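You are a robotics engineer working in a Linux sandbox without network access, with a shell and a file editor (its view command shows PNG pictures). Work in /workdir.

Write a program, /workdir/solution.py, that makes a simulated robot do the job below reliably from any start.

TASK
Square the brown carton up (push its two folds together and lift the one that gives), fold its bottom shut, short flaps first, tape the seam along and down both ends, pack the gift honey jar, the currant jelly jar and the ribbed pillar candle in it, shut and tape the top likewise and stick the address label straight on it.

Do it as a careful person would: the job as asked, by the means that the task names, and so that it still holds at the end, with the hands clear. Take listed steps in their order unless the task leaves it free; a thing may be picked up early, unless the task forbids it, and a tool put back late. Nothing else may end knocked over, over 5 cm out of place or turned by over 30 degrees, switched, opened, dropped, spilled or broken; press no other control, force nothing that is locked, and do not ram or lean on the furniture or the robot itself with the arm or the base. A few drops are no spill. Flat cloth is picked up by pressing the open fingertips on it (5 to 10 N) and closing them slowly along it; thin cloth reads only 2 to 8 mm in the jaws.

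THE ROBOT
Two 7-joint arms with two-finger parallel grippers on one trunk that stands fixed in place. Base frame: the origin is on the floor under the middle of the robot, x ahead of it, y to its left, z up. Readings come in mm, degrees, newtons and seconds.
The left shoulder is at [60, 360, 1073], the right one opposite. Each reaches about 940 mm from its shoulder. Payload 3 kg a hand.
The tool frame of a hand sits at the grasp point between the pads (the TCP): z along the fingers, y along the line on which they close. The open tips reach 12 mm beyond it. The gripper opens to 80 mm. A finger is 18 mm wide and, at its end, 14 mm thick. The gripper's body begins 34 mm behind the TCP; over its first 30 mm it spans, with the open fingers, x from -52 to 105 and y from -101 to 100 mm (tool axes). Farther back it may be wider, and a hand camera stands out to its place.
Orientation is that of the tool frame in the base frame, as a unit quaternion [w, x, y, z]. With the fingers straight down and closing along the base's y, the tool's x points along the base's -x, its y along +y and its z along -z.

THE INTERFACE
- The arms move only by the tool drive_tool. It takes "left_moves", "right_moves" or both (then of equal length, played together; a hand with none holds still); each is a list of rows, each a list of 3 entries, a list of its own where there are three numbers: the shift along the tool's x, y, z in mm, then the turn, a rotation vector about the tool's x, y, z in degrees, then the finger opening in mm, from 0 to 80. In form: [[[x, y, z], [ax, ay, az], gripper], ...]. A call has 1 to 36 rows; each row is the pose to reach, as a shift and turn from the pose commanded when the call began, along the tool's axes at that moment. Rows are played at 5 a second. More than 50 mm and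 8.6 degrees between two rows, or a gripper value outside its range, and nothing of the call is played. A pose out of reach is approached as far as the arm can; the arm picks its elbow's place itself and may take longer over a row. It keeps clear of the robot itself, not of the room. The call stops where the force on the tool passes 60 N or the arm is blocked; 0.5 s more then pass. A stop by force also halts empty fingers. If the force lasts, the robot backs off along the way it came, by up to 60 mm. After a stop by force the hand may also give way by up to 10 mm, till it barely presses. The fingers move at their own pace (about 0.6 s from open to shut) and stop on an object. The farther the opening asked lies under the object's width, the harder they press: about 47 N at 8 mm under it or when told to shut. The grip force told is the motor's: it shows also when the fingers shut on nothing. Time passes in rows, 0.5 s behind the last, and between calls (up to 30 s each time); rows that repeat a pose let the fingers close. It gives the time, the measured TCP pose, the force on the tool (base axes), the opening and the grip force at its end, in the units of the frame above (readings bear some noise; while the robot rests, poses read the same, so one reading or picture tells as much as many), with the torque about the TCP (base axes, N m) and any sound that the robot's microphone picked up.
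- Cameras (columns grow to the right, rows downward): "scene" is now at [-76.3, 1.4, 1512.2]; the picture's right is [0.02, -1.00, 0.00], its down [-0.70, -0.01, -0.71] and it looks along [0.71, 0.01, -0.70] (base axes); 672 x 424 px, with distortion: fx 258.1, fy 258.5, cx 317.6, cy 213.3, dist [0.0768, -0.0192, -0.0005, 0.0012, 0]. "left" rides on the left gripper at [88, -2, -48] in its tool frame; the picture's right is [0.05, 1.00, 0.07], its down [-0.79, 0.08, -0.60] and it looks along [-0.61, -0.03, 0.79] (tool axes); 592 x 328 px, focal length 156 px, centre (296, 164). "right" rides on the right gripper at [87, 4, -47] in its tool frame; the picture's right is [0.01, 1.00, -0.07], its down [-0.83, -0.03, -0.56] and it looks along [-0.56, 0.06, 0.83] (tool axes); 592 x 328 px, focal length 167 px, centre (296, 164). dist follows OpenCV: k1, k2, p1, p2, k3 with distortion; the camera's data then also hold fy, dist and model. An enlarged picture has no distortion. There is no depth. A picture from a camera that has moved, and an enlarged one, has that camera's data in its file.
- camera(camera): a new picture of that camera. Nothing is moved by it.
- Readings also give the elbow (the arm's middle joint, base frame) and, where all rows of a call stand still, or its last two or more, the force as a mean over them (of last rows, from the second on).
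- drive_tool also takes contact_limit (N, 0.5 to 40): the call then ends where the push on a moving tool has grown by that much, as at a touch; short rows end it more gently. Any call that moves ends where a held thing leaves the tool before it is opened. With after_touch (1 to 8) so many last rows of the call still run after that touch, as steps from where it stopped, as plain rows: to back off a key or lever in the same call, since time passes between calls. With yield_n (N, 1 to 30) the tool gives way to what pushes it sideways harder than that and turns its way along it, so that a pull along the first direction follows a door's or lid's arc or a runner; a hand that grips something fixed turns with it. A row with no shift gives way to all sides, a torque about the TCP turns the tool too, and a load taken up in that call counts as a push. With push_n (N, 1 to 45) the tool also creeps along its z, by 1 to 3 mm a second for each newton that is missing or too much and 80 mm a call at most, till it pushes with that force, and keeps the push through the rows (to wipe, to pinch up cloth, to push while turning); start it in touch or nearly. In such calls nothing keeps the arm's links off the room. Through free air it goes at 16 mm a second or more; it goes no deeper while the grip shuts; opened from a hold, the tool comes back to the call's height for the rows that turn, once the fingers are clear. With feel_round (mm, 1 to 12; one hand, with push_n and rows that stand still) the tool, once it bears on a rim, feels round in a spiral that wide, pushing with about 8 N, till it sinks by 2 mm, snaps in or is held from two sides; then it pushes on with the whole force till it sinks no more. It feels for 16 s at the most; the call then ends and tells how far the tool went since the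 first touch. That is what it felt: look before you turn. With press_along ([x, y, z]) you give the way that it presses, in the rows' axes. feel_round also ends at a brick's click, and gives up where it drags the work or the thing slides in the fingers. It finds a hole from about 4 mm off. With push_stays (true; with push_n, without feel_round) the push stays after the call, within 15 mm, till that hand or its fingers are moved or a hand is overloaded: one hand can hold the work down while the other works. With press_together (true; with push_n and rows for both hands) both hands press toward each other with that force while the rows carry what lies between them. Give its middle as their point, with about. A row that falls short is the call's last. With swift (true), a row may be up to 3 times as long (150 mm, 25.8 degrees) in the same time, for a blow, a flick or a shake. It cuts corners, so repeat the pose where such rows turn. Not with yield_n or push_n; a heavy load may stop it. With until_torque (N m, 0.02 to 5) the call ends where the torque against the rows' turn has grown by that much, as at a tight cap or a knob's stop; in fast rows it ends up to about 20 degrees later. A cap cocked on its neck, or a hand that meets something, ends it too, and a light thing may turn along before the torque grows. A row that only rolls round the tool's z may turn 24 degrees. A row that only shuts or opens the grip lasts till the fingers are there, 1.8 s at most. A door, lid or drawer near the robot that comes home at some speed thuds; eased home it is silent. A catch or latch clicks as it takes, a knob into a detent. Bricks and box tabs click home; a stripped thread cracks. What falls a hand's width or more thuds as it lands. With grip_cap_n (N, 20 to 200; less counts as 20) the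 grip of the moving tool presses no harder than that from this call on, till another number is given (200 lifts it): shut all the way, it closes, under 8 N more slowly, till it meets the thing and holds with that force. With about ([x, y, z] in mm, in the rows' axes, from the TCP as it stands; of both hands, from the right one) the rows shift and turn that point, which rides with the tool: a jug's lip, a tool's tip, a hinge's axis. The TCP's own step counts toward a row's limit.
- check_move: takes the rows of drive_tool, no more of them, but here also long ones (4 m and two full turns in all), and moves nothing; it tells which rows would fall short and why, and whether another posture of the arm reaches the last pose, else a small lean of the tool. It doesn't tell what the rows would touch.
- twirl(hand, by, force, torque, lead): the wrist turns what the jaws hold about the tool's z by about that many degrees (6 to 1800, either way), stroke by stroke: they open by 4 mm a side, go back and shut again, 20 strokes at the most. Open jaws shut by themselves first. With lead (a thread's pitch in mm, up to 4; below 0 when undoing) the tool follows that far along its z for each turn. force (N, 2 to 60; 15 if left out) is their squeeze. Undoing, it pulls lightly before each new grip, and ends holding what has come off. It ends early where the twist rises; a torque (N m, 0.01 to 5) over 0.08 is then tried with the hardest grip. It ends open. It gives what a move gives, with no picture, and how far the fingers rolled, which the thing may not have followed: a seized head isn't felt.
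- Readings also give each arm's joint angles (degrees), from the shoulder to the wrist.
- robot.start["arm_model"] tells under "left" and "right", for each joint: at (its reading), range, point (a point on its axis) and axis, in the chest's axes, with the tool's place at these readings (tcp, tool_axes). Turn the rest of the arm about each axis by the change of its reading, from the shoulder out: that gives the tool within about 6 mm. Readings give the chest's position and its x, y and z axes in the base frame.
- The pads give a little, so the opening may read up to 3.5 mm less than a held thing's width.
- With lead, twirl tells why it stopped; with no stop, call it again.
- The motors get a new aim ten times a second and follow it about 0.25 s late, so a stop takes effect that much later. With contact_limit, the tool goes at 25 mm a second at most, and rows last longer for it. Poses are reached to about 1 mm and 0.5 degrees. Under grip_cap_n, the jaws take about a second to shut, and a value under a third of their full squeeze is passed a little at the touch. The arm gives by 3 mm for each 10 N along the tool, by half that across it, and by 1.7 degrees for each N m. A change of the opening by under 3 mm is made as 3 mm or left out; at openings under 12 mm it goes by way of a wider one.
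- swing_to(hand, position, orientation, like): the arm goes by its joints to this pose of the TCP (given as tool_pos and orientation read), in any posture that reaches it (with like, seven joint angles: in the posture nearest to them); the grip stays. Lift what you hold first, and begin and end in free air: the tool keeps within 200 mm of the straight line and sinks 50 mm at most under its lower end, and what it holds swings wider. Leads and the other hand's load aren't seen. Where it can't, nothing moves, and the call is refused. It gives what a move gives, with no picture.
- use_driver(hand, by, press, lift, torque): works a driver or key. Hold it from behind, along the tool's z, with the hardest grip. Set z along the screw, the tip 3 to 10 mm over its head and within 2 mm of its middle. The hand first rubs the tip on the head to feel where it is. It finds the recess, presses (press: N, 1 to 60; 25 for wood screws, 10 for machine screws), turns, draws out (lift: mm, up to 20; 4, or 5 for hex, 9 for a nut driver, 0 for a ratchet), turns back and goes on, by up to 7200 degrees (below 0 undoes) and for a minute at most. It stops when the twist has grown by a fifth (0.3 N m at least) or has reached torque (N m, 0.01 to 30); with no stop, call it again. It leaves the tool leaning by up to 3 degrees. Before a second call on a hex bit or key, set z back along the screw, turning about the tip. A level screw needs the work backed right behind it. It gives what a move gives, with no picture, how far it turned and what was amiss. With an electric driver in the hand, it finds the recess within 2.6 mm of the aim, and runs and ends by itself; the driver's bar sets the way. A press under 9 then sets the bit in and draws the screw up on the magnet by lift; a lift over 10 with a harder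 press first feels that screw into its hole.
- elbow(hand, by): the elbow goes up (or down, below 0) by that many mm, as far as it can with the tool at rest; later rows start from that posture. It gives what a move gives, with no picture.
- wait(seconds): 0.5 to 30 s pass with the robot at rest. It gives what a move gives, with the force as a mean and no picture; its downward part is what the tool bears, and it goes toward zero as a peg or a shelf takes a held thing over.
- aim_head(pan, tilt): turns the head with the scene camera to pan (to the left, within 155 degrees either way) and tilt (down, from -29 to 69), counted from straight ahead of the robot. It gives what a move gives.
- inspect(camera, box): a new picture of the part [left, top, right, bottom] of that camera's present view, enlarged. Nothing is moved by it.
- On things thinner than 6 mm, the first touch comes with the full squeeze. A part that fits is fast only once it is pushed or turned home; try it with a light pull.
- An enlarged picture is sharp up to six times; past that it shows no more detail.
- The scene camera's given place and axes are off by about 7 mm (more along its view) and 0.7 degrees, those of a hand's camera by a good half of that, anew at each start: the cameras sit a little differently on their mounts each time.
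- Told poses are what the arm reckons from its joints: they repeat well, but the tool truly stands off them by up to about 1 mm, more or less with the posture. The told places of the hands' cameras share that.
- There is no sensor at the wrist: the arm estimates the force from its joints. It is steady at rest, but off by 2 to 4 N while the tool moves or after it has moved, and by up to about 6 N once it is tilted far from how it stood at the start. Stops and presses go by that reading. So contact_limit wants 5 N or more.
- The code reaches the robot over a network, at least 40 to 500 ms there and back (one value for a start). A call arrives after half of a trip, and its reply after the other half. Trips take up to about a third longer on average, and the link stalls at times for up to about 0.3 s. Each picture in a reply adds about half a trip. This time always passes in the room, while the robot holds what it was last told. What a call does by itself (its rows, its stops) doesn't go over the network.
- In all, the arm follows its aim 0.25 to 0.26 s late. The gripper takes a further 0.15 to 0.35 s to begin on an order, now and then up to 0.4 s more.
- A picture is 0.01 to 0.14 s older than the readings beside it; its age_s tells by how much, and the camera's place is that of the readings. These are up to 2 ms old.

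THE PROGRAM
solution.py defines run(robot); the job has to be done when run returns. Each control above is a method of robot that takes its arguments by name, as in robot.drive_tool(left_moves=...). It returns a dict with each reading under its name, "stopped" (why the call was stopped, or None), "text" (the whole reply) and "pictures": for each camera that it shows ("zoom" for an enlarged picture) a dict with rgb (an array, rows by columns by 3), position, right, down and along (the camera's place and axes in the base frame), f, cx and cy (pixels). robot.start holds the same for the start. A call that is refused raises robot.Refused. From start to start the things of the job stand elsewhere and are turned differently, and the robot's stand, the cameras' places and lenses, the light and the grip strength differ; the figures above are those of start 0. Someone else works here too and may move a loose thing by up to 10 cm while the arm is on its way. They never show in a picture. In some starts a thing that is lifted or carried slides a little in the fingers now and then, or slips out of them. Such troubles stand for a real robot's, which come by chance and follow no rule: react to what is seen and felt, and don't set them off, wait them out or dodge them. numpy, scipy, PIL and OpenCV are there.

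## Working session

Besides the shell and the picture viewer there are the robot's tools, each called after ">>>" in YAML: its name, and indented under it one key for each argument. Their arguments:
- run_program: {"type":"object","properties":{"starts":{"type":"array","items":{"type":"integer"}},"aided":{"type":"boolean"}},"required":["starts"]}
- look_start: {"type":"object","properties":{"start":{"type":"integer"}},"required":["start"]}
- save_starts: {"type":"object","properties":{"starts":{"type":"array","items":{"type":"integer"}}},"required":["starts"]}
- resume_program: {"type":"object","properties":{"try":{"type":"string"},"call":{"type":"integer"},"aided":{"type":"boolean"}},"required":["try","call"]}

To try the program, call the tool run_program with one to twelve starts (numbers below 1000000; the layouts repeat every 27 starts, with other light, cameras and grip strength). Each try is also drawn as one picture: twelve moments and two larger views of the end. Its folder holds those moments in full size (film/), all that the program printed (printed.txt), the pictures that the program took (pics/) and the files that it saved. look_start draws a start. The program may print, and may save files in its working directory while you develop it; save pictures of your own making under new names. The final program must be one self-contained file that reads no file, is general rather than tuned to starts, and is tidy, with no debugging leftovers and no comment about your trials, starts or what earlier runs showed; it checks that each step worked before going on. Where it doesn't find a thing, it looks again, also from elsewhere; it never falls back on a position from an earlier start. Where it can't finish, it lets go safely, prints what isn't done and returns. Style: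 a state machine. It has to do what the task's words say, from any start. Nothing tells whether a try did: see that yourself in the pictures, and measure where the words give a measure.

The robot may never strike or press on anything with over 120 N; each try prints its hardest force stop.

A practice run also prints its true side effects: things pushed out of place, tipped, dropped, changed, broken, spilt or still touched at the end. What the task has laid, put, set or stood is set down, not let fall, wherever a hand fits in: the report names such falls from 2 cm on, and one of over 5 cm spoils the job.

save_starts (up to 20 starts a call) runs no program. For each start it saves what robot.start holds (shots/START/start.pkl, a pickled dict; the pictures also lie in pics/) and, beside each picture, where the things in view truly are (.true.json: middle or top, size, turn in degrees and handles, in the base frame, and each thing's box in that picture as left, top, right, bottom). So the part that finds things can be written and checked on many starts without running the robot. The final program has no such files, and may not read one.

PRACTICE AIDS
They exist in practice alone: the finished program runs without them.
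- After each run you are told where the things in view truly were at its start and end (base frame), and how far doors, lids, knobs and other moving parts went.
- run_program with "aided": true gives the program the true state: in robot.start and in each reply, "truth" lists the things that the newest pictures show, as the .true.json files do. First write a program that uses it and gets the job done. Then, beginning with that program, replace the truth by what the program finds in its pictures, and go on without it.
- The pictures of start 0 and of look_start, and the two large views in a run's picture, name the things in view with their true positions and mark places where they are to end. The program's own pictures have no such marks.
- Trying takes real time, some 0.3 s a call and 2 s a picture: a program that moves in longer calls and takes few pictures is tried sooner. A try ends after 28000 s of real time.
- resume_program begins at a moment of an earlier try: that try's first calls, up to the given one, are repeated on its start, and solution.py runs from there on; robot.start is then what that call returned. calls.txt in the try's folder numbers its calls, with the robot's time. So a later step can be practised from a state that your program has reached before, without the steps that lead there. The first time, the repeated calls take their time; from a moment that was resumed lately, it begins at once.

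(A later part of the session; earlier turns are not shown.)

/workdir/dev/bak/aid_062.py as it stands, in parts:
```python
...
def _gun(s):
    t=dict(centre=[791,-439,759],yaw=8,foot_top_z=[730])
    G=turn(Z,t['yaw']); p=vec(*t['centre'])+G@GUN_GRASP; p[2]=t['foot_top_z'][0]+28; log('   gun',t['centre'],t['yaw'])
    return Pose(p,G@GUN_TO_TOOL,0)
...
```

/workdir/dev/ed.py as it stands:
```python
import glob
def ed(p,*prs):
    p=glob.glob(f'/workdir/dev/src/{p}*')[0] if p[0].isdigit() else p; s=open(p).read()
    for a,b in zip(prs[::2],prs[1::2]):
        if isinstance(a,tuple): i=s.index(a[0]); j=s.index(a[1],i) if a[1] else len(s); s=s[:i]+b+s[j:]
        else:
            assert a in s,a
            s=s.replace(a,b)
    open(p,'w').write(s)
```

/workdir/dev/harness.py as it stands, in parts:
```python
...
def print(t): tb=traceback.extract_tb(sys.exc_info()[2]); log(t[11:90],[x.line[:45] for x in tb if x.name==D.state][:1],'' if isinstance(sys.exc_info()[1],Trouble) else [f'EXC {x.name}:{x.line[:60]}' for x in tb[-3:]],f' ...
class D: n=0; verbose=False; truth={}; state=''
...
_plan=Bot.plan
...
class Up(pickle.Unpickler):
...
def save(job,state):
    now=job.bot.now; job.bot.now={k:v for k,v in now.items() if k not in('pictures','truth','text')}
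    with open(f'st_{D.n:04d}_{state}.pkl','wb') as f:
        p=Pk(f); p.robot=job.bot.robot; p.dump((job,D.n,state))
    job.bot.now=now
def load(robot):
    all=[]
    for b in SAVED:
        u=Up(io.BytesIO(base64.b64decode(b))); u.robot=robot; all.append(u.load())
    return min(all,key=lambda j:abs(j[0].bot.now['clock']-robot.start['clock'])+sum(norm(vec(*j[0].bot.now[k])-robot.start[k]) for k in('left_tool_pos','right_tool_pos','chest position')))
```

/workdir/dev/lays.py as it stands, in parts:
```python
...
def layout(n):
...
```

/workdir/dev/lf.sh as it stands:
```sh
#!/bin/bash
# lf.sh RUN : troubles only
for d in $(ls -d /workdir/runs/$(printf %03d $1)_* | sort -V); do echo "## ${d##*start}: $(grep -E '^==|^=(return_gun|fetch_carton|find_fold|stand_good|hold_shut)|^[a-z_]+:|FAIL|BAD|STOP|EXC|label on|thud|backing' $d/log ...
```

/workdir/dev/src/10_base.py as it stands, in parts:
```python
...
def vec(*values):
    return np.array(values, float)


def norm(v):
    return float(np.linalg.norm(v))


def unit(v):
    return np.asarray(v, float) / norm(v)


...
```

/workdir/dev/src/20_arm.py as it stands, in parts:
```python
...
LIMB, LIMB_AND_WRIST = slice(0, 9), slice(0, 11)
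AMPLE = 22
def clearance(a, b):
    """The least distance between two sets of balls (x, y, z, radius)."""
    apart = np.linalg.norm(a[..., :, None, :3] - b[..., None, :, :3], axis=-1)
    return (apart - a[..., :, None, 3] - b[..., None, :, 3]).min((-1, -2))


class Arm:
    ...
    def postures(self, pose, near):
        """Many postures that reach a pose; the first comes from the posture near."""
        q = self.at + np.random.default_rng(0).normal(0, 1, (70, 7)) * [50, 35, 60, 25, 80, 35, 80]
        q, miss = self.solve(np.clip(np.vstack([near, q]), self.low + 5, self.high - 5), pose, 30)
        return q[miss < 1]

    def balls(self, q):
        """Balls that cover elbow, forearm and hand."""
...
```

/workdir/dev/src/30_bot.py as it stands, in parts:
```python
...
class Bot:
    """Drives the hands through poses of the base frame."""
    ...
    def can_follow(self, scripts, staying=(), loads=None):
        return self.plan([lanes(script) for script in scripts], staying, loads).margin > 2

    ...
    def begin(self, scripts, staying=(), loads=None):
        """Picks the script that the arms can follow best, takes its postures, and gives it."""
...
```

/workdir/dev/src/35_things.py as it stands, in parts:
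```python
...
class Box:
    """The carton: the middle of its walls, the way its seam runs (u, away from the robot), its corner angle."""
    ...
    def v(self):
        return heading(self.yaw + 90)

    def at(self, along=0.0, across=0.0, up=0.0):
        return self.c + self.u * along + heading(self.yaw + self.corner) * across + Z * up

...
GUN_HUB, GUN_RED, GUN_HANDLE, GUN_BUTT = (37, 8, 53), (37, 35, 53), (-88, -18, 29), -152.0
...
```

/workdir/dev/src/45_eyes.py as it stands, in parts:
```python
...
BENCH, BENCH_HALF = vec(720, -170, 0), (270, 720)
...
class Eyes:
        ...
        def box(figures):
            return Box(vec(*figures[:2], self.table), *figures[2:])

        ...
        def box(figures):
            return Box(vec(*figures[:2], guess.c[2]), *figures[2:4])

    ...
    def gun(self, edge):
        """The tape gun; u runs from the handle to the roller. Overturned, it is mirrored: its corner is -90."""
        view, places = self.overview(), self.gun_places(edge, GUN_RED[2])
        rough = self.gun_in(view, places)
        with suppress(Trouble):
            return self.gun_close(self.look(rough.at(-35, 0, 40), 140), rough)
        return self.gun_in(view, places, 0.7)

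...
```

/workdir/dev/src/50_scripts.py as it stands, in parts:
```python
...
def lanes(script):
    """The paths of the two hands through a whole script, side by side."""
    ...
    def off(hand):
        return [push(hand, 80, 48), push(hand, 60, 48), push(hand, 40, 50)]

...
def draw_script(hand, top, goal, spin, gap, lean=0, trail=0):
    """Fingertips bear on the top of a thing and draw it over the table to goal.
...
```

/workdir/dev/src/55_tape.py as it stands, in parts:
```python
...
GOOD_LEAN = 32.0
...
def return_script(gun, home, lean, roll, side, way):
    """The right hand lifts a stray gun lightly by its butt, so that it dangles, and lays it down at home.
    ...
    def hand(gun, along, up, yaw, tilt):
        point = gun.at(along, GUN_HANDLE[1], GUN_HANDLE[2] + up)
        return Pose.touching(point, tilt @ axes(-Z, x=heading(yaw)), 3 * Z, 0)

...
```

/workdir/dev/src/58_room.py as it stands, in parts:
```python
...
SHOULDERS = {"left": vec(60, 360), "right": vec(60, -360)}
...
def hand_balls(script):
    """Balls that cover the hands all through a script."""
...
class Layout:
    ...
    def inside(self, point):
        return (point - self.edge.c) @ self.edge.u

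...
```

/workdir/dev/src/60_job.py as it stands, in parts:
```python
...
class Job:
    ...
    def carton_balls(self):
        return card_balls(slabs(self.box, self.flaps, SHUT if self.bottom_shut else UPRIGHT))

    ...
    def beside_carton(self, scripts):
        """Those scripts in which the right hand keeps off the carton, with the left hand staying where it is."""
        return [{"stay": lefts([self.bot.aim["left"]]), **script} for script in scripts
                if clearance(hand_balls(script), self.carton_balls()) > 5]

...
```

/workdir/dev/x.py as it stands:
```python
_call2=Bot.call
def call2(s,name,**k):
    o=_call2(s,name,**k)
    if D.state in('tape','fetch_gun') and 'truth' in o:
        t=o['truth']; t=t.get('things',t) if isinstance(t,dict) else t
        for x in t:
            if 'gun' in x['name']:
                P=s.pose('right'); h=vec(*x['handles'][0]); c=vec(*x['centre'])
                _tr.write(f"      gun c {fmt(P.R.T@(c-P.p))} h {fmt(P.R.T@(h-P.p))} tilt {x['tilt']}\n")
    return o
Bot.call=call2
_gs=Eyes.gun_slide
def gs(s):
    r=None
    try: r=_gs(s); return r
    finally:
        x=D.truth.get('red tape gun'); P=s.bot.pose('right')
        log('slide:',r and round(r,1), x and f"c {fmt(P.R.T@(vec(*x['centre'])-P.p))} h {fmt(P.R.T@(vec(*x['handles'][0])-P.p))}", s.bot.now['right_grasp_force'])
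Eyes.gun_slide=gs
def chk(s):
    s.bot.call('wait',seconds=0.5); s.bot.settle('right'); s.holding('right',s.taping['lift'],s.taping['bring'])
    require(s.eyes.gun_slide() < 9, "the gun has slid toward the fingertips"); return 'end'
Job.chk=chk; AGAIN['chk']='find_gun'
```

View /workdir/runs/146_start356975/film.png

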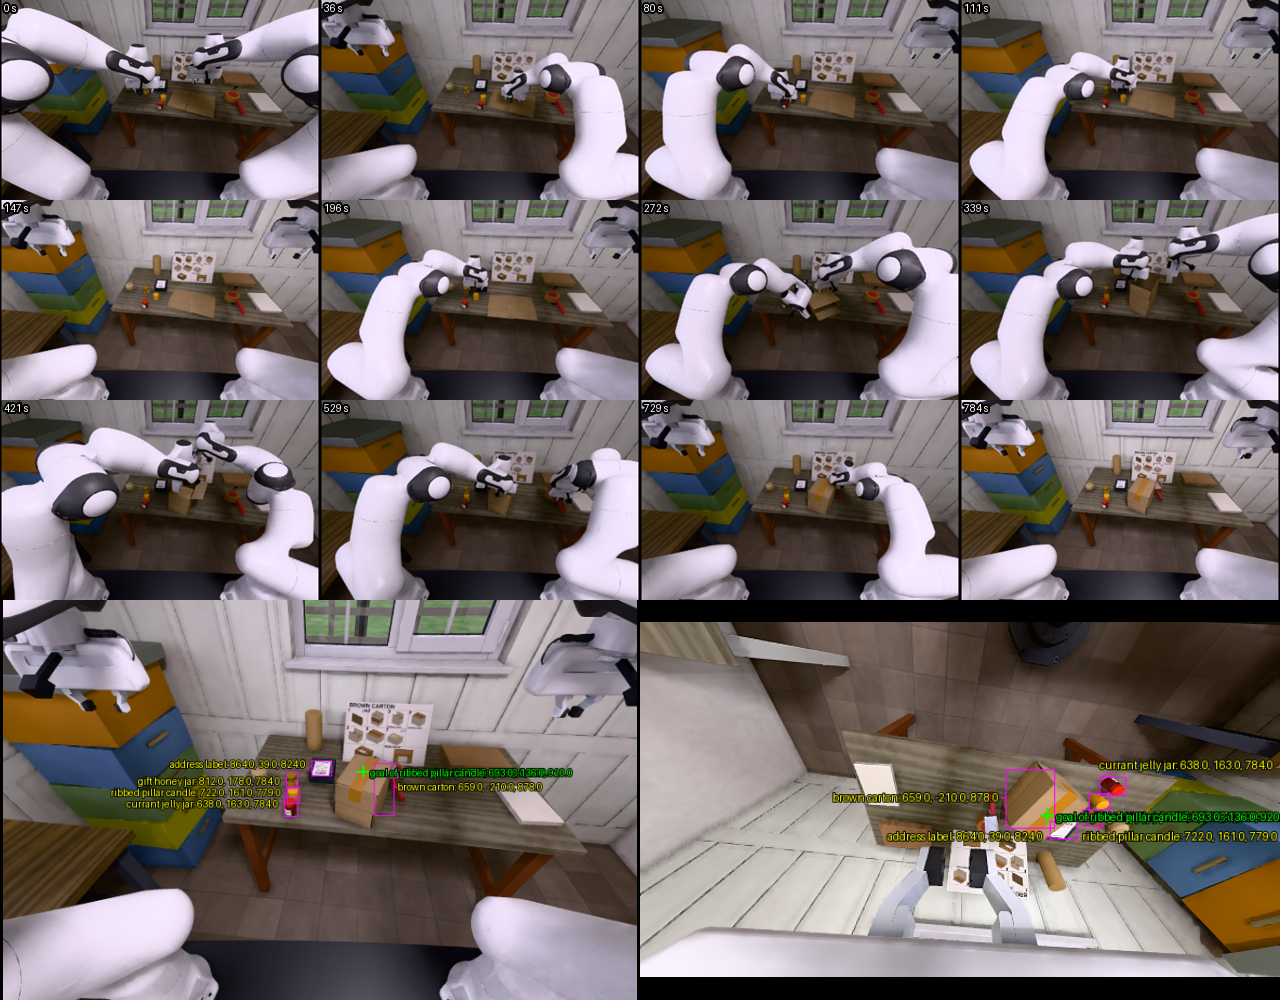

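```bash
cd /workdir/dev; d=../runs/146_start356975; python - <<'EOF'
from PIL import Image
im=Image.open('/workdir/runs/146_start356975/film/10_729s.png'); w,h=im.size; print(w,h)
im.crop((int(w*.42),int(h*.2),int(w*.8),int(h*.62))).resize((900,620),Image.LANCZOS).save('/tmp/c146.png')
EOF
python mont.py -c 3 -w 620 /tmp/c146.png $d/pics/406_zoom.png $d/pics/407_zoom.png; cat src/20_arm.py | sed -n 1,97p | grep -n -A22 "def follow"; grep -n "HAND_BALLS\|LIMB_AND\|^def hand_balls" -A3 src/20_arm.py src/58_room.py | head -50; sed -n '/def carton_balls/,/^$/p' src/60_job.py
```

```text
640 400
/workdir/runs/146_start356975 (1860, 427) ['c146.png', '406_zoom.png', '407_zoom.png']
79:    def follow(self, q, path, floor, laden=False):
80-        """Joint tracks along a path, and how far each stays from limits, trunk and table.
81-
82-        A laden arm cannot swing out of a bad posture, so it also shuns the one in which its shoulder may flip over.
83-        """
84-        track, margin = [q], np.full(len(q), np.inf)
85-        for a, b in zip(path[:1] + path, path):
86-            count = a.steps_to(b, 35, 9)
87-            for i in range(1, count + 1):
88-                q, miss = self.solve(q, a.toward(b, i / count))
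89-                spare = np.minimum(np.minimum(q - self.low, self.high - q).min(1), q[:, 3] - 28)
90-                if laden:
91-                    spare = np.minimum(spare, np.hypot(q[:, 1], np.abs(q[:, 2]) - 90) / 4)
92-                margin = np.minimum(margin, np.where(miss > 3, -miss, spare))
93-            track.append(q)
94-        track = np.stack(track[1:], 1)
95-        limb = self.balls(track)[:, :, LIMB]
96-        room = np.minimum(clearance(limb, TRUNK_BALLS), (limb[..., 2] - limb[..., 3]).min(2) - floor)
97-        return track, np.minimum(margin, room.min(1) / 2)
src/20_arm.py:5:HAND_BALLS = np.array([[0, 0, -238, 52], [0, 0, -185, 50], [0, 0, -130, 48], [0, -68, -115, 26], [0, -72, -65, 32],
src/20_arm.py-6-                       [0, -25, -65, 34], [0, 25, -65, 34], [0, 72, -65, 32], [93, 0, -66, 24],
src/20_arm.py-7-                       [50, 0, -90, 15], [0, 0, -15, 25]], float)
src/20_arm.py-8-FOREARM_BALLS = np.array([[-310, 0, 60], [-235, 0, 60], [-180, 50, 50], [-125, 85, 32], [-65, 90, 34],
--
src/20_arm.py:12:LIMB, LIMB_AND_WRIST = slice(0, 9), slice(0, 11)
src/20_arm.py-13-AMPLE = 22
src/20_arm.py-14-
src/20_arm.py-15-
--
src/20_arm.py:75:        centres += [p + R @ ball[:3] for ball in HAND_BALLS]
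src/20_arm.py:76:        radii = np.broadcast_to(np.r_[60, 60, FOREARM_BALLS[:, 2], HAND_BALLS[:, 3]], (len(p), len(centres)))
src/20_arm.py-77-        return np.dstack([np.stack(centres, 1), radii]).reshape(*shape, -1, 4)
src/20_arm.py-78-
src/20_arm.py-79-    def follow(self, q, path, floor, laden=False):
--
src/58_room.py:21:def hand_balls(script):
src/58_room.py-22-    """Balls that cover the hands all through a script."""
src/58_room.py-23-    balls = []
src/58_room.py-24-    for pose in filter(None, (pose for part in script.values() for pair in part for pose in pair)):
src/58_room.py:25:        hand = np.vstack([HAND_BALLS, [[0, side * (pose.gap / 2 + 7), 2, 10] for side in (-1, 1)]])
src/58_room.py-26-        balls.append(np.c_[pose.p + hand[:, :3] @ pose.R.T, hand[:, 3]])
src/58_room.py-27-    return np.vstack(balls)
src/58_room.py-28-
    def carton_balls(self):
        return card_balls(slabs(self.box, self.flaps, SHUT if self.bottom_shut else UPRIGHT))
```

View /tmp/m.png

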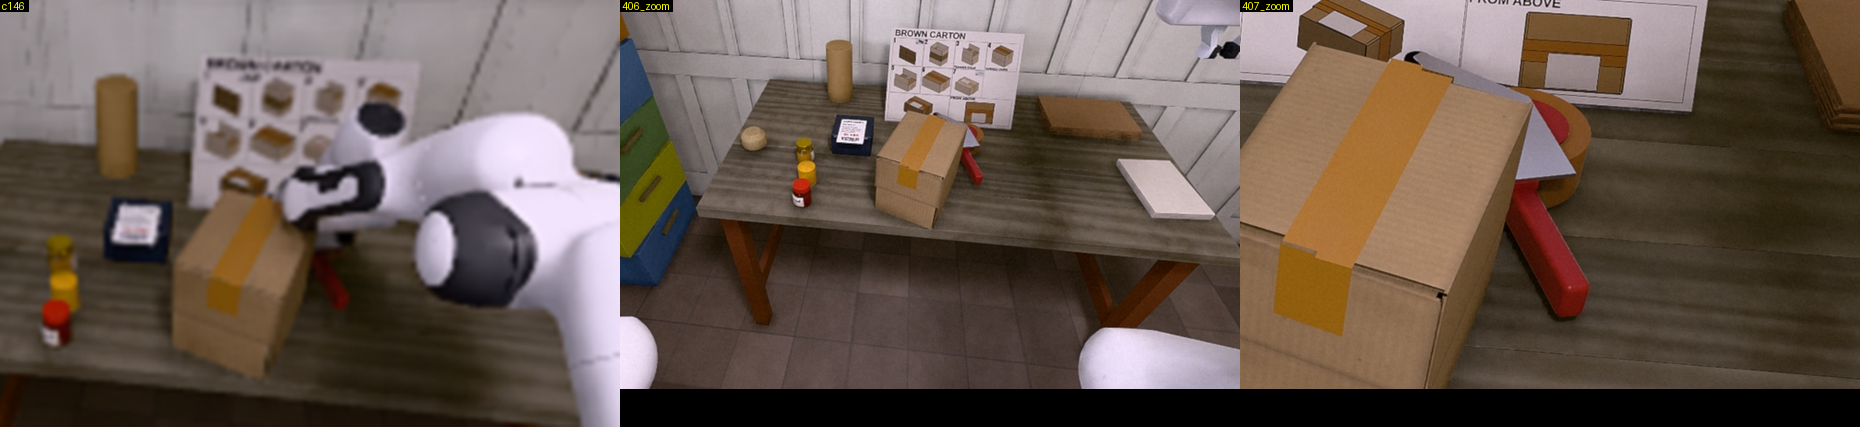

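```bash
cd /workdir/dev; grep -n "can_follow\|\.plan(\|NO_BALLS =\|NO_SLABS, NO_BALLS =\|^TRUNK_BALLS\|^def clearance" -A1 src/*.py | cut -c1-170; cat > e1.py <<'EOF'
from ed import ed
ed('30', '''    def plan(self, choices, staying=(), loads=None):
        """The best of several ways {hand: path}, whose paths run side by side.

        The hands named in staying keep their posture; loads holds balls that ride on a hand.
''', '''    def plan(self, choices, staying=(), loads=None, avoid=None):
        """The best of several ways {hand: path}, whose paths run side by side.

        The hands named in staying keep their posture; loads holds balls that ride on a hand, and avoid those that
        the moving arms have to keep off.
''', '''hand in staying, (loads or {}).get(hand))''', '''hand in staying, (loads or {}).get(hand), avoid)''',
'''    def can_follow(self, scripts, staying=(), loads=None):
        return self.plan([lanes(script) for script in scripts], staying, loads).margin > 2

    def _candidates(self, hand, path, stays, load):
''', '''    def can_follow(self, scripts, **options):
        return self.plan([lanes(script) for script in scripts], **options).margin > 2

    def _candidates(self, hand, path, stays, load, avoid):
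''', '''        margin = np.minimum(margin, AMPLE)
''', '''        margin = np.minimum(margin, AMPLE)
        if avoid is not None and not stays:
            margin = np.minimum(margin, [clearance(limb, avoid).min() for limb in arm.balls(track)[:, :, LIMB]])
''', '''    def begin(self, scripts, staying=(), loads=None):
        """Picks the script that the arms can follow best, takes its postures, and gives it."""
        plan = self.plan([lanes(script) for script in scripts], staying, loads)
''', '''    def begin(self, scripts, staying=(), **options):
        """Picks the script that the arms can follow best, takes its postures, and gives it."""
        plan = self.plan([lanes(script) for script in scripts], staying, **options)
''')
ed('60', '''self.bot.begin(self.beside_carton(scripts), ["left"])''', '''self.bot.begin(self.beside_carton(scripts), staying=["left"], avoid=self.carton_balls())''',
'''bot.can_follow(scripts, ["left"])''', '''bot.can_follow(scripts, staying=["left"], avoid=self.carton_balls())''',
'''script = bot.begin(scripts, ["left"])
        self.butt''', '''script = bot.begin(scripts, staying=["left"], avoid=self.carton_balls())
        self.butt''')
EOF
python e1.py; grep -n "begin(" -A1 src/*.py | grep -i "load\|\[\"left\"\]\|\[\"right\"\]" | cut -c1-170
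cat > t_gun.py <<'EOF'
import glob,time,base64,os,builtins
os.chdir('/tmp')
src=''.join(open(f).read() for f in sorted(glob.glob('/workdir/dev/src/*.py')))+open('/workdir/dev/harness.py').read()
exec(src); print=builtins.print
u=Up(open('/workdir/runs/146_start356975/st_0357_return_gun.pkl','rb')); u.robot=None; job,_,_=u.load(); bot=job.bot; self=job
print(job.gun,job.gun_home,job.box,len(job.carton_balls()))
toward=np.sign((self.gun.c[:2] - SHOULDERS["right"]) @ self.gun.v[:2]); print(toward)
for lean, roll in product((GOOD_LEAN, 0, -25), (0, 12,22,-12,-22)):
    al=[return_script(self.gun, self.gun_home, lean, roll, side, way) for side in (0, 1) for way in (0, 1)]
    sc=self.beside_carton(al); t=time.time()
    print(lean,roll,[round(clearance(hand_balls(s),self.carton_balls())) for s in al],[round(max(-99,_plan(bot,[lanes(s)],['left'],avoid=self.carton_balls()).margin)) for s in sc],round(time.time()-t,1))
roll = self.gun.at(*GUN_HUB); goal = vec(BENCH[0], self.box.c[1] - 430+60*max(0,self.gun.u[1]), roll[2]); goal += self.layout.edge.u * (110 - self.layout.inside(goal))
end=roll + unit(goal - roll) * min(140, norm(goal - roll))
for lean, spin in product((0,25,-10), (180, 140, 220, 90, 270, 0)):
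    sc=self.beside_carton([draw_script("right", Box(roll, self.gun.yaw), Box(end, self.gun.yaw), spin, 0, lean, 0)])
    if sc: p=_plan(bot,[lanes(sc[0])],['left'],avoid=self.carton_balls()); print('draw',lean,spin,round(max(-99,_plan(bot,[lanes(sc[0])],['left']).margin)),round(max(-99,p.margin)),p.postures.get('right'))
EOF
python t_gun.py
```

```text
src/20_arm.py:10:TRUNK_BALLS = np.array([[-40, 0, 800, 190], [-40, 0, 950, 190], [-40, 0, 1100, 190],
src/20_arm.py-11-                        [-60, 0, 1300, 110], [-76, 0, 1480, 130]], float)
--
src/20_arm.py:16:def clearance(a, b):
src/20_arm.py-17-    """The least distance between two sets of balls (x, y, z, radius)."""
--
src/30_bot.py:185:    def can_follow(self, scripts, staying=(), loads=None):
src/30_bot.py:186:        return self.plan([lanes(script) for script in scripts], staying, loads).margin > 2
src/30_bot.py-187-
--
src/30_bot.py:223:        plan = self.plan([lanes(script) for script in scripts], staying, loads)
src/30_bot.py-224-        if plan.margin < 0:
--
src/40_vision.py:269:NO_SLABS, NO_BALLS = np.zeros((0, 4, 3)), np.zeros((0, 4))
src/40_vision.py-270-
--
src/60_job.py:247:            if self.bot.can_follow(scripts):
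src/60_job.py-248-                return self.carry(good, goal, scripts)
--
src/60_job.py:289:                             if self.bot.can_follow([opening.nudge or square_script(self.flat, opening.lying)])), None)
src/60_job.py-290-        require(self.opening, "there is no room to open the carton")
--
src/60_job.py:314:            return "stand_good" if self.bot.can_follow(self.ways_to_stand(good, self.fallen)) else "draw_good"
src/60_job.py-315-        self.handled = None
--
src/60_job.py:332:        goal = next((goal for goal in islice(goals, 250) if bot.can_follow(self.ways_to_stand(good, goal, [0]))), None)
src/60_job.py-333-        require(goal, f"there is no room to stand the {good.name} up")
--
src/60_job.py:673:            if bot.can_follow(scripts, ["left"]):
src/60_job.py-674-                break
--
src/60_job.py:782:            if all(norm(place - other) > 45 for other in self.goods.values()) and self.bot.can_follow(scripts):
src/60_job.py-783-                self.carry(good, place, scripts)
src/60_job.py:646:        script = self.bot.begin(self.beside_carton(scripts), staying=["left"], avoid=self.carton_balls())
src/60_job.py:677:        script = bot.begin(scripts, staying=["left"], avoid=self.carton_balls())
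src/60_job.py:697:        self.taping = script = bot.begin([tape_script(self.box, grasp, bot.aim["left"], kind) for kind in (0, 1, -1)],
src/60_job.py-698-                                         staying=["left"], loads={"right": GUN_BALLS})
src/60_job.py:822:        dabbing = bot.begin([dab_script(place, lean, script) for lean in (25, 18, 10)], staying=["left"])
Box(c=array([ 862., -307.,  748.]), yaw=np.float64(11.5), corner=-90) Box(c=array([ 724., -593.,  748.]), yaw=np.float64(-3.5), corner=90) Box(c=array([ 682., -145.,  877.]), yaw=np.float64(-26.276484927694575), corner=np.float64(89.75254880606619)) 164
-1.0
32.0 0 [-16, -16, -16, -16] [] 0.0
32.0 12 [-1, -1, -1, -1] [] 0.0
32.0 22 [14, 14, 14, 14] [-99, 19, 15, -18] 0.6
32.0 -12 [-16, -16, -16, -16] [] 0.0
32.0 -22 [-24, -24, -24, -24] [] 0.0
0 0 [-20, -20, -13, -13] [] 0.0
0 12 [-7, -7, -6, -6] [] 0.0
0 22 [-7, -7, -7, -7] [] 0.0
0 -12 [-19, -19, -19, -19] [] 0.0
0 -22 [-32, -32, -32, -32] [] 0.0
-25 0 [-13, -13, -13, -13] [] 0.0
-25 12 [-19, -19, -19, -19] [] 0.0
-25 22 [-26, -26, -26, -26] [] 0.0
-25 -12 [-26, -26, -26, -26] [] 0.0
-25 -22 [-30, -30, -30, -30] [] 0.0
draw 0 180 22 0 [ 97. -64. -76. 127. -81.  65.  39.]
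draw 0 140 22 0 [ 95. -58. -77. 127. -77.  60.  79.]
draw 0 220 22 0 [ 97. -62. -77. 127. -80.  64.  -1.]
draw 0 90 22 -3 [ 87. -32. -80. 129. -54.  38. 119.]
draw 0 270 22 0 [ 96. -60. -77. 127. -79.  61. -51.]
draw 0 0 17 0 [ -85.   55.  102.  127.  -75.   57. -142.]
draw -10 180 22 9 [-90. -44.  81. 122.  57.  59. -45.]
draw -10 140 22 9 [-91. -49.  80. 121.  61.  62.  -6.]
draw -10 220 22 10 [  90.   48. -100.  122.   60.   62.  -86.]
draw -10 90 22 9 [-89. -41.  81. 122.  54.  56.  47.]
draw -10 270 22 5 [ 68.  -6. -63. 126.  -8.  39. -92.]
draw -10 0 18 2 [  34.   -3.  -30.  126.   -2.   39. -186.]
```

```bash
cd /workdir/dev; cat > e1.py <<'EOF'
from ed import ed
ed('60', '''(0, 12 * toward, 22 * toward)):''', '''toward * vec(0, 12, 22, -12, -22)):''')
EOF
python e1.py; python lint.py 20; python b.py -r 146 357
```

```text
[]
resume 146_start356975 call 357
ok
```

>>> resume_program:
  try: "146_start356975"
  call: 361
  aided: true

```text
start 356975: the program ran to its end; ended at 790 s after 46 calls; force stops 2, the hardest at 64 N; side effects: parcel gun on the floor; picture: runs/147_start356975/film.png
truly, at the start (base frame, mm): gift honey jar middle [812.0, 178.0, 784.0], turned 29.0 degrees; brown carton inside top [691.0, -146.0, 832.0], turned -109.0 degrees; currant jelly jar middle [626.0, 36.0, 784.0], turned -145.0 degrees; ribbed pillar candle middle [718.0, 15.0, 779.0], turned 138.0 degrees; address label middle [864.0, 39.0, 824.0], turned -96.0 degrees; brown carton back bottom flap middle [594.0, -281.0, 760.0], turned to 0.0 degrees (shut 90.0, open 0.0); brown carton right bottom flap middle [587.0, -311.0, 753.0], turned to -0.0 degrees (shut 90.0, open 0.0); brown carton back wall middle [678.0, -310.0, 760.0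], turned to 178.0 degrees (shut 90.0, open 0.0); brown carton front bottom flap middle [646.0, -130.0, 750.0], turned to 0.0 degrees (shut 90.0, open 0.0); brown carton left bottom flap middle [660.0, -103.0, 757.0], turned to 0.0 degrees (shut 90.0, open 0.0); brown carton left wall middle [740.0, -131.0, 757.0], turned to 2.0 degrees (shut 90.0, open 0.0); brown carton back top flap middle [761.0, -340.0, 760.0], turned to 0.0 degrees (shut 90.0, open 0.0); brown carton left top flap middle [820.0, -159.0, 757.0], turned to 0.0 degrees (shut 90.0, open 0.0); label feeder middle [889.0, 37.0, 786.0], turned -96.0 degrees
truly, at the end (base frame, mm): brown carton middle [658.0, -145.0, 878.0], turned -65.0 degrees; gift honey jar middle [812.0, 178.0, 784.0], turned 29.0 degrees; currant jelly jar middle [638.0, 163.0, 784.0], turned -145.0 degrees; ribbed pillar candle middle [722.0, 161.0, 779.0], turned 138.0 degrees; address label middle [864.0, 39.0, 824.0], turned -96.0 degrees
truly, parts that move: brown carton back bottom flap turns from 90 (shut) to 0 (open) degrees: 0 at the start, 0 to 90.3 on the way, 51 at the end; brown carton right bottom flap turns from 90 (shut) to 0 (open) degrees: -0 at the start, -0 to 87.2 on the way, 87.2 at the end; brown carton back wall turns from 90 (shut) to 0 (open) degrees: 178 at the start, 90 to 178 on the way, 90.1 at the end; brown carton front bottom flap turns from 90 (shut) to 0 (open) degrees: 0 at the start, 0 to 90.3 on the way, 36.1 at the end; brown carton left bottom flap turns from 90 (shut) to 0 (open) degrees: 0 at the start, 0 to 90 on the way, 87.2 at the end; brown carton left wall turns from 90 (shut) to 0 (open) degrees: 2 at the start, 2 to 90 on the way, 89.9 at the end; brown carton back top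 flap turns from 90 (shut) to 0 (open) degrees: 0 at the start, -1.2 to 6 on the way, 0.9 at the end; brown carton left top flap turns from 90 (shut) to 0 (open) degrees: 0 at the start, 0 to 0.1 on the way, 0.1 at the end
```

```bash
cd /workdir; cp dev/bak/final_140.py solution.py; cd dev; ./lf.sh 147; sed -n 358,363p ../runs/146_start356975/calls.txt; grep -E "^35[5-8] " ../runs/146_start356975/trace.txt | cut -c1-50
```

```text
## 356975: =return_gun@357 return_gun: the gun's handle is not in the jaws ['require(abs(bot.gap("right") - 26) < 9, "the '] @362 gun ? FAIL gun ? FAIL tip_gun: the tape gun is not to be seen ['gun = self.eyes.seek("right", self.eyes.gun_o'] @376 gun ? FAIL gun ? FAIL tip_gun: the tape gun is not to be seen ['gun = self.eyes.seek("right", self.eyes.gun_o'] @387 gun ? FAIL gun ? FAIL tip_gun: the tape gun is not to be seen ['gun = self.eyes.seek("right", self.eyes.gun_o'] @398 == end @401 t=789 
358 710.2 s drive_tool
359 714.0 s swing_to
360 714.1 s inspect
361 714.4 s inspect
362 715.9 s drive_tool
363 719.1 s swing_to
355 714s swin k_off>goes_well>park>swing>call2  | 
356 0s insp find_gun>seek>gun>overview>call2  | | 
357 0s insp find_gun>seek>gun>call2  | | 
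358 716s driv n>draw_by_roll>begin>swing>call2  | 
```

```bash
cd /workdir/dev; cat > t_gun.py <<'EOF'
import glob,time,base64,os,builtins
os.chdir('/tmp')
src=''.join(open(f).read() for f in sorted(glob.glob('/workdir/dev/src/*.py')))+open('/workdir/dev/harness.py').read()
exec(src); print=builtins.print
class Got(Exception): pass
def plan(s,*a,**k):
    p=_plan(s,*a,**k); k.pop('avoid',0); D.last=round(max(-99,p.margin)),round(max(-99,_plan(s,*a,**k).margin)); return p
Bot.plan=plan
def swing(*a,**k): raise Got()
Bot.swing=swing
for f in sorted(sum((glob.glob(f'/workdir/runs/1[234]*/st_*_{n}_gun.pkl') for n in('return','draw','tip')),[])):
    try:
        u=Up(open(f,'rb')); u.robot=None; job,_,state=u.load(); t=time.time(); r=getattr(job,state)()
    except Got: r='goes'
    except Exception as e: r=repr(e)[:60]
    print(f[14:-4],r,getattr(D,'last',0),round(time.time()-t,1))
EOF
python t_gun.py; python b.py -r 143 254 -f chk
```

```text
124_start196/st_0528_return_gun goes (20, 20) 2.1
127_start196/st_0235_tip_gun AttributeError("'NoneType' object has no attribute 'Refused' (20, 20) 0.0
127_start196/st_0245_tip_gun AttributeError("'NoneType' object has no attribute 'Refused' (20, 20) 0.0
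127_start196/st_0255_tip_gun AttributeError("'NoneType' object has no attribute 'Refused' (20, 20) 0.0
127_start198/st_0187_return_gun goes (13, 13) 1.9
127_start198/st_0197_return_gun goes (13, 13) 1.9
127_start198/st_0206_draw_gun goes (18, 18) 0.1
127_start198/st_0206_return_gun goes (14, 14) 1.9
127_start198/st_0217_return_gun goes (3, 14) 2.3
127_start198/st_0250_return_gun goes (22, 22) 10.4
127_start198/st_0283_return_gun goes (22, 22) 1.7
127_start198/st_0317_tip_gun AttributeError("'NoneType' object has no attribute 'Refused' (22, 22) 0.0
127_start198/st_0331_tip_gun AttributeError("'NoneType' object has no attribute 'Refused' (22, 22) 0.0
127_start198/st_0345_tip_gun AttributeError("'NoneType' object has no attribute 'Refused' (22, 22) 0.0
127_start198/st_0359_tip_gun AttributeError("'NoneType' object has no attribute 'Refused' (22, 22) 0.0
127_start198/st_0373_tip_gun AttributeError("'NoneType' object has no attribute 'Refused' (22, 22) 0.0
127_start198/st_0387_tip_gun AttributeError("'NoneType' object has no attribute 'Refused' (22, 22) 0.0
127_start198/st_0401_tip_gun AttributeError("'NoneType' object has no attribute 'Refused' (22, 22) 0.0
127_start198/st_0415_tip_gun AttributeError("'NoneType' object has no attribute 'Refused' (22, 22) 0.0
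127_start198/st_0429_tip_gun AttributeError("'NoneType' object has no attribute 'Refused' (22, 22) 0.0
127_start198/st_0443_tip_gun AttributeError("'NoneType' object has no attribute 'Refused' (22, 22) 0.0
127_start198/st_0457_tip_gun AttributeError("'NoneType' object has no attribute 'Refused' (22, 22) 0.0
127_start198/st_0471_tip_gun AttributeError("'NoneType' object has no attribute 'Refused' (22, 22) 0.0
127_start198/st_0485_tip_gun AttributeError("'NoneType' object has no attribute 'Refused' (22, 22) 0.0
127_start198/st_0499_tip_gun AttributeError("'NoneType' object has no attribute 'Refused' (22, 22) 0.0
127_start198/st_0513_tip_gun AttributeError("'NoneType' object has no attribute 'Refused' (22, 22) 0.0
127_start198/st_0527_tip_gun AttributeError("'NoneType' object has no attribute 'Refused' (22, 22) 0.0
127_start204/st_0185_return_gun goes (20, 20) 0.8
127_start204/st_0201_return_gun goes (22, 22) 0.5
127_start204/st_0234_return_gun goes (22, 22) 1.3
127_start204/st_0269_return_gun draw_gun (-97, -97) 8.9
127_start204/st_0288_return_gun draw_gun (-98, -98) 8.8
127_start204/st_0303_return_gun draw_gun (-99, -99) 11.3
127_start204/st_0316_return_gun draw_gun (-99, -99) 11.3
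127_start205/st_0250_draw_gun goes (22, 22) 0.1
127_start205/st_0250_return_gun draw_gun (-99, -99) 16.0
127_start205/st_0261_return_gun goes (22, 22) 12.2
127_start205/st_0297_tip_gun AttributeError("'NoneType' object has no attribute 'Refused' (22, 22) 0.0
127_start205/st_0308_tip_gun AttributeError("'NoneType' object has no attribute 'Refused' (22, 22) 0.0
127_start205/st_0319_tip_gun AttributeError("'NoneType' object has no attribute 'Refused' (22, 22) 0.0
127_start216/st_0220_tip_gun AttributeError("'NoneType' object has no attribute 'Refused' (22, 22) 0.0
127_start216/st_0230_tip_gun AttributeError("'NoneType' object has no attribute 'Refused' (22, 22) 0.0
127_start216/st_0240_tip_gun AttributeError("'NoneType' object has no attribute 'Refused' (22, 22) 0.0
127_start218/st_0275_return_gun goes (19, 19) 0.6
127_start218/st_0295_return_gun goes (18, 18) 1.1
127_start218/st_0317_tip_gun AttributeError("'NoneType' object has no attribute 'Refused' (18, 18) 0.0
127_start218/st_0326_tip_gun AttributeError("'NoneType' object has no attribute 'Refused' (18, 18) 0.0
127_start218/st_0335_tip_gun AttributeError("'NoneType' object has no attribute 'Refused' (18, 18) 0.0
127_start220/st_0226_draw_gun goes (22, 22) 0.1
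127_start220/st_0226_return_gun draw_gun (-99, -99) 7.3
127_start220/st_0237_return_gun goes (20, 20) 0.5
127_start220/st_0253_return_gun goes (19, 19) 1.1
127_start220/st_0290_tip_gun AttributeError("'NoneType' object has no attribute 'Refused' (19, 19) 0.0
127_start220/st_0299_tip_gun AttributeError("'NoneType' object has no attribute 'Refused' (19, 19) 0.0
127_start220/st_0308_tip_gun AttributeError("'NoneType' object has no attribute 'Refused' (19, 19) 0.0
128_start198/st_0317_tip_gun AttributeError("'NoneType' object has no attribute 'Refused' (19, 19) 0.0
128_start198/st_0331_return_gun goes (14, 17) 10.1
129_start205/st_0297_return_gun draw_gun (-79, -79) 16.7
129_start205/st_0309_draw_gun goes (22, 22) 0.1
129_start205/st_0320_return_gun goes (20, 20) 9.6
129_start205/st_0336_return_gun goes (22, 22) 0.5
130_start222/st_0314_return_gun goes (22, 22) 0.4
130_start222/st_0331_draw_gun goes (22, 22) 0.1
130_start222/st_0346_return_gun goes (22, 22) 0.4
130_start222/st_0359_draw_gun goes (22, 22) 0.1
130_start222/st_0370_return_gun goes (22, 22) 1.8
134_start238/st_0293_draw_gun goes (22, 22) 0.1
134_start238/st_0304_return_gun goes (22, 22) 1.3
134_start238/st_0319_return_gun goes (22, 22) 0.7
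134_start238/st_0335_return_gun goes (12, 12) 2.6
134_start238/st_0541_return_gun goes (22, 22) 0.4
144_start17/st_0269_tip_gun AttributeError("'NoneType' object has no attribute 'Refused' (22, 22) 0.0
144_start17/st_0282_return_gun goes (22, 22) 1.8
144_start17/st_0292_draw_gun goes (22, 22) 0.1
144_start17/st_0303_return_gun goes (22, 22) 1.8
144_start23/st_0224_return_gun goes (22, 22) 1.2
144_start23/st_0234_draw_gun goes (22, 22) 0.1
144_start23/st_0246_return_gun goes (21, 21) 2.2
144_start23/st_0256_draw_gun goes (22, 22) 0.1
144_start23/st_0267_return_gun goes (22, 22) 1.1
145_start23/st_0224_return_gun goes (22, 22) 1.1
146_start356975/st_0357_draw_gun goes (0, 22) 0.5
146_start356975/st_0357_return_gun goes (19, 19) 0.7
146_start356975/st_0369_draw_gun Trouble('the arms cannot reach the work') (-1, 22) 0.5
146_start356975/st_0369_return_gun goes (19, 19) 0.7
146_start356975/st_0381_draw_gun Trouble('the arms cannot reach the work') (-1, 22) 0.5
146_start356975/st_0381_return_gun goes (19, 19) 0.7
147_start356975/st_0357_return_gun goes (19, 19) 0.7
147_start356975/st_0372_tip_gun AttributeError("'NoneType' object has no attribute 'Refused' (19, 19) 0.0
147_start356975/st_0383_tip_gun AttributeError("'NoneType' object has no attribute 'Refused' (19, 19) 0.0
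147_start356975/st_0394_tip_gun AttributeError("'NoneType' object has no attribute 'Refused' (19, 19) 0.0
resume 143_start356975 call 254
ok
```

>>> resume_program:
  try: "141_start356975"
  call: 258
  aided: true

```text
start 356975: the program ran to its end; ended at 1404 s after 423 calls; force stops 0; side effects: none; picture: runs/148_start356975/film.png
truly, at the start (base frame, mm): gift honey jar middle [812.0, 178.0, 784.0], turned 29.0 degrees; brown carton inside top [691.0, -146.0, 832.0], turned -109.0 degrees; currant jelly jar middle [626.0, 36.0, 784.0], turned -145.0 degrees; ribbed pillar candle middle [718.0, 15.0, 779.0], turned 138.0 degrees; address label middle [864.0, 39.0, 824.0], turned -96.0 degrees; brown carton back bottom flap middle [594.0, -281.0, 760.0], turned to 0.0 degrees (shut 90.0, open 0.0); brown carton right bottom flap middle [587.0, -311.0, 753.0], turned to -0.0 degrees (shut 90.0, open 0.0); brown carton back wall middle [678.0, -310.0, 760.0], turned to 178.0 degrees (shut 90.0, open 0.0); brown carton front bottom flap middle [646.0, -130.0, 750.0], turned to 0.0 degrees (shut 90.0, open 0.0); brown carton left bottom flap middle [660.0, -103.0, 757.0], turned to 0.0 degrees (shut 90.0, open 0.0); brown carton left wall middle [740.0, -131.0, 757.0], turned to 2.0 degrees (shut 90.0, open 0.0); brown carton back top flap middle [761.0, -340.0, 760.0], turned to 0.0 degrees (shut 90.0, open 0.0); brown carton left top flap middle [820.0, -159.0, 757.0], turned to 0.0 degrees (shut 90.0, open 0.0); label feeder middle [889.0, 37.0, 786.0], turned -96.0 degrees
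truly, at the end (base frame, mm): brown carton middle [714.0, -81.0, 799.0], turned -31.0 degrees; gift honey jar middle [630.0, -136.0, 791.0], turned -66.0 degrees; currant jelly jar middle [711.0, -183.0, 791.0], turned -105.0 degrees; ribbed pillar candle middle [694.0, -121.0, 782.0], turned 134.0 degrees; address label middle [686.0, -116.0, 849.0], turned -120.0 degrees
truly, parts that move: brown carton back bottom flap turns from 90 (shut) to 0 (open) degrees: 0 at the start, 0 to 90.3 on the way, 90 at the end; brown carton right bottom flap turns from 90 (shut) to 0 (open) degrees: -0 at the start, -0 to 90 on the way, 89.7 at the end; brown carton back wall turns from 90 (shut) to 0 (open) degrees: 178 at the start, 91.5 to 178 on the way, 91.5 at the end; brown carton front bottom flap turns from 90 (shut) to 0 (open) degrees: 0 at the start, 0 to 90.3 on the way, 90 at the end; brown carton left bottom flap turns from 90 (shut) to 0 (open) degrees: 0 at the start, 0 to 90 on the way, 89.7 at the end; brown carton left wall turns from 90 (shut) to 0 (open) degrees: 2 at the start, 2 to 88.5 on the way, 88.5 at the end; brown carton back top flap turns from 90 (shut) to 0 (open) degrees: 0 at the start, -134.2 to 90.3 on the way, 90.1 at the end; brown carton left top flap turns from 90 (shut) to 0 (open) degrees: 0 at the start, -40.4 to 101 on the way, 89.9 at the end
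```

```bash
cd /workdir; cp dev/bak/final_140.py solution.py; cd dev; ./lf.sh 148
```

```text
## 356975: slide: 20.2 c -49,17,21 h 44,-1,22 61.6 chk: the gun has slid toward the fingertips ['require(s.eyes.gun_slide() < 9, "the gun has '] @256 slide: 2.1 c -40,18,-0 h 53,0,-1 61.1 good pil [722.0, 161.0, 779.0]0 FAIL good jel [660.0, 92.0, 784.0]0 FAIL pack: the jelly jar is not in the jaws ['self.carry(good, place, scripts)'] @412 slide: 2.1 c -39,18,-1 h 54,0,-1 61.4 label on lid -4,-1,0 turn 0.3 == end @675 t=1402 
```

```bash
cd /workdir/dev; mv x.py x_slide.txt; cat src/*.py > ../solution.py; python lint.py 20; python -m py_compile ../solution.py; rm -rf bak/src_149; cp -r src bak/src_149; cp ../solution.py bak/final_149.py; md5sum ../solution.py; diff bak/final_140.py ../solution.py
```

```text
[]
07fd39bd8c1b398a094f004b34fd580e  ../solution.py
368c368
<     def plan(self, choices, staying=(), loads=None):
---
>     def plan(self, choices, staying=(), loads=None, avoid=None):
371c371,372
<         The hands named in staying keep their posture; loads holds balls that ride on a hand.
---
>         The hands named in staying keep their posture; loads holds balls that ride on a hand, and avoid those that
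>         the moving arms have to keep off.
377c378
<             tried = {hand: self._candidates(hand, path, hand in staying, (loads or {}).get(hand))
---
>             tried = {hand: self._candidates(hand, path, hand in staying, (loads or {}).get(hand), avoid)
399,400c400,401
<     def can_follow(self, scripts, staying=(), loads=None):
<         return self.plan([lanes(script) for script in scripts], staying, loads).margin > 2
---
>     def can_follow(self, scripts, **options):
>         return self.plan([lanes(script) for script in scripts], **options).margin > 2
402c403
<     def _candidates(self, hand, path, stays, load):
---
>     def _candidates(self, hand, path, stays, load, avoid):
408a410,411
>         if avoid is not None and not stays:
>             margin = np.minimum(margin, [clearance(limb, avoid).min() for limb in arm.balls(track)[:, :, LIMB]])
435c438
<     def begin(self, scripts, staying=(), loads=None):
---
>     def begin(self, scripts, staying=(), **options):
437c440
<         plan = self.plan([lanes(script) for script in scripts], staying, loads)
---
>         plan = self.plan([lanes(script) for script in scripts], staying, **options)
521a525
> HANDLE_WIDTH, HANDLE_HALF_DEPTH = 22.0, 12.0
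1086a1091,1099
>     def gun_slide(self):
>         """How far the held gun has slid out along the fingers: the farther, the narrower its handle looks."""
>         pose, step = self.bot.pose("right"), 0.25
>         face = pose.p + grid(vec(32, 0, -HANDLE_HALF_DEPTH), 16, step) @ pose.R.T
>         view = self.look(face.mean((0, 1)), 20, "right", 20)
>         widths = [step * np.ptp(np.flatnonzero(row)) for row in is_red(view.colour(face)) if step * row.sum() > 6]
>         require(len(widths) > 20, "the gun's handle is not to be seen in the jaws")
>         return (face[0, 0] - view.eye) @ pose.R[:, 2] * (HANDLE_WIDTH / np.median(widths) - 1)
> 
2539c2552
<         script = self.bot.begin(self.beside_carton(scripts), ["left"])
---
>         script = self.bot.begin(self.beside_carton(scripts), staying=["left"], avoid=self.carton_balls())
2556c2569
<         goal = vec(BENCH[0], self.box.c[1] - 430, roll[2])
---
>         goal = vec(BENCH[0], self.box.c[1] - 430 + 60 * max(0, self.gun.u[1]), roll[2])
2563c2576
<         for lean, roll in product((GOOD_LEAN, 0, -25), (0, 12 * toward, 22 * toward)):
---
>         for lean, roll in product((GOOD_LEAN, 0, -25), toward * vec(0, 12, 22, -12, -22)):
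2566c2579
<             if bot.can_follow(scripts, ["left"]):
---
>             if bot.can_follow(scripts, staying=["left"], avoid=self.carton_balls()):
2570c2583
<         script = bot.begin(scripts, ["left"])
---
>         script = bot.begin(scripts, staying=["left"], avoid=self.carton_balls())
2573c2586
<         bot.reach(script["reach"])
---
>         bot.reach(script["reach"], leeway=10)
2603c2616
<         self.holding("right", script["lay"], script["back"][::-1])
---
>         self.holding("right", script["lift"], script["bring"])
2605a2619
>         require(eyes.gun_slide() < 9, "the gun has slid toward the fingertips")
```

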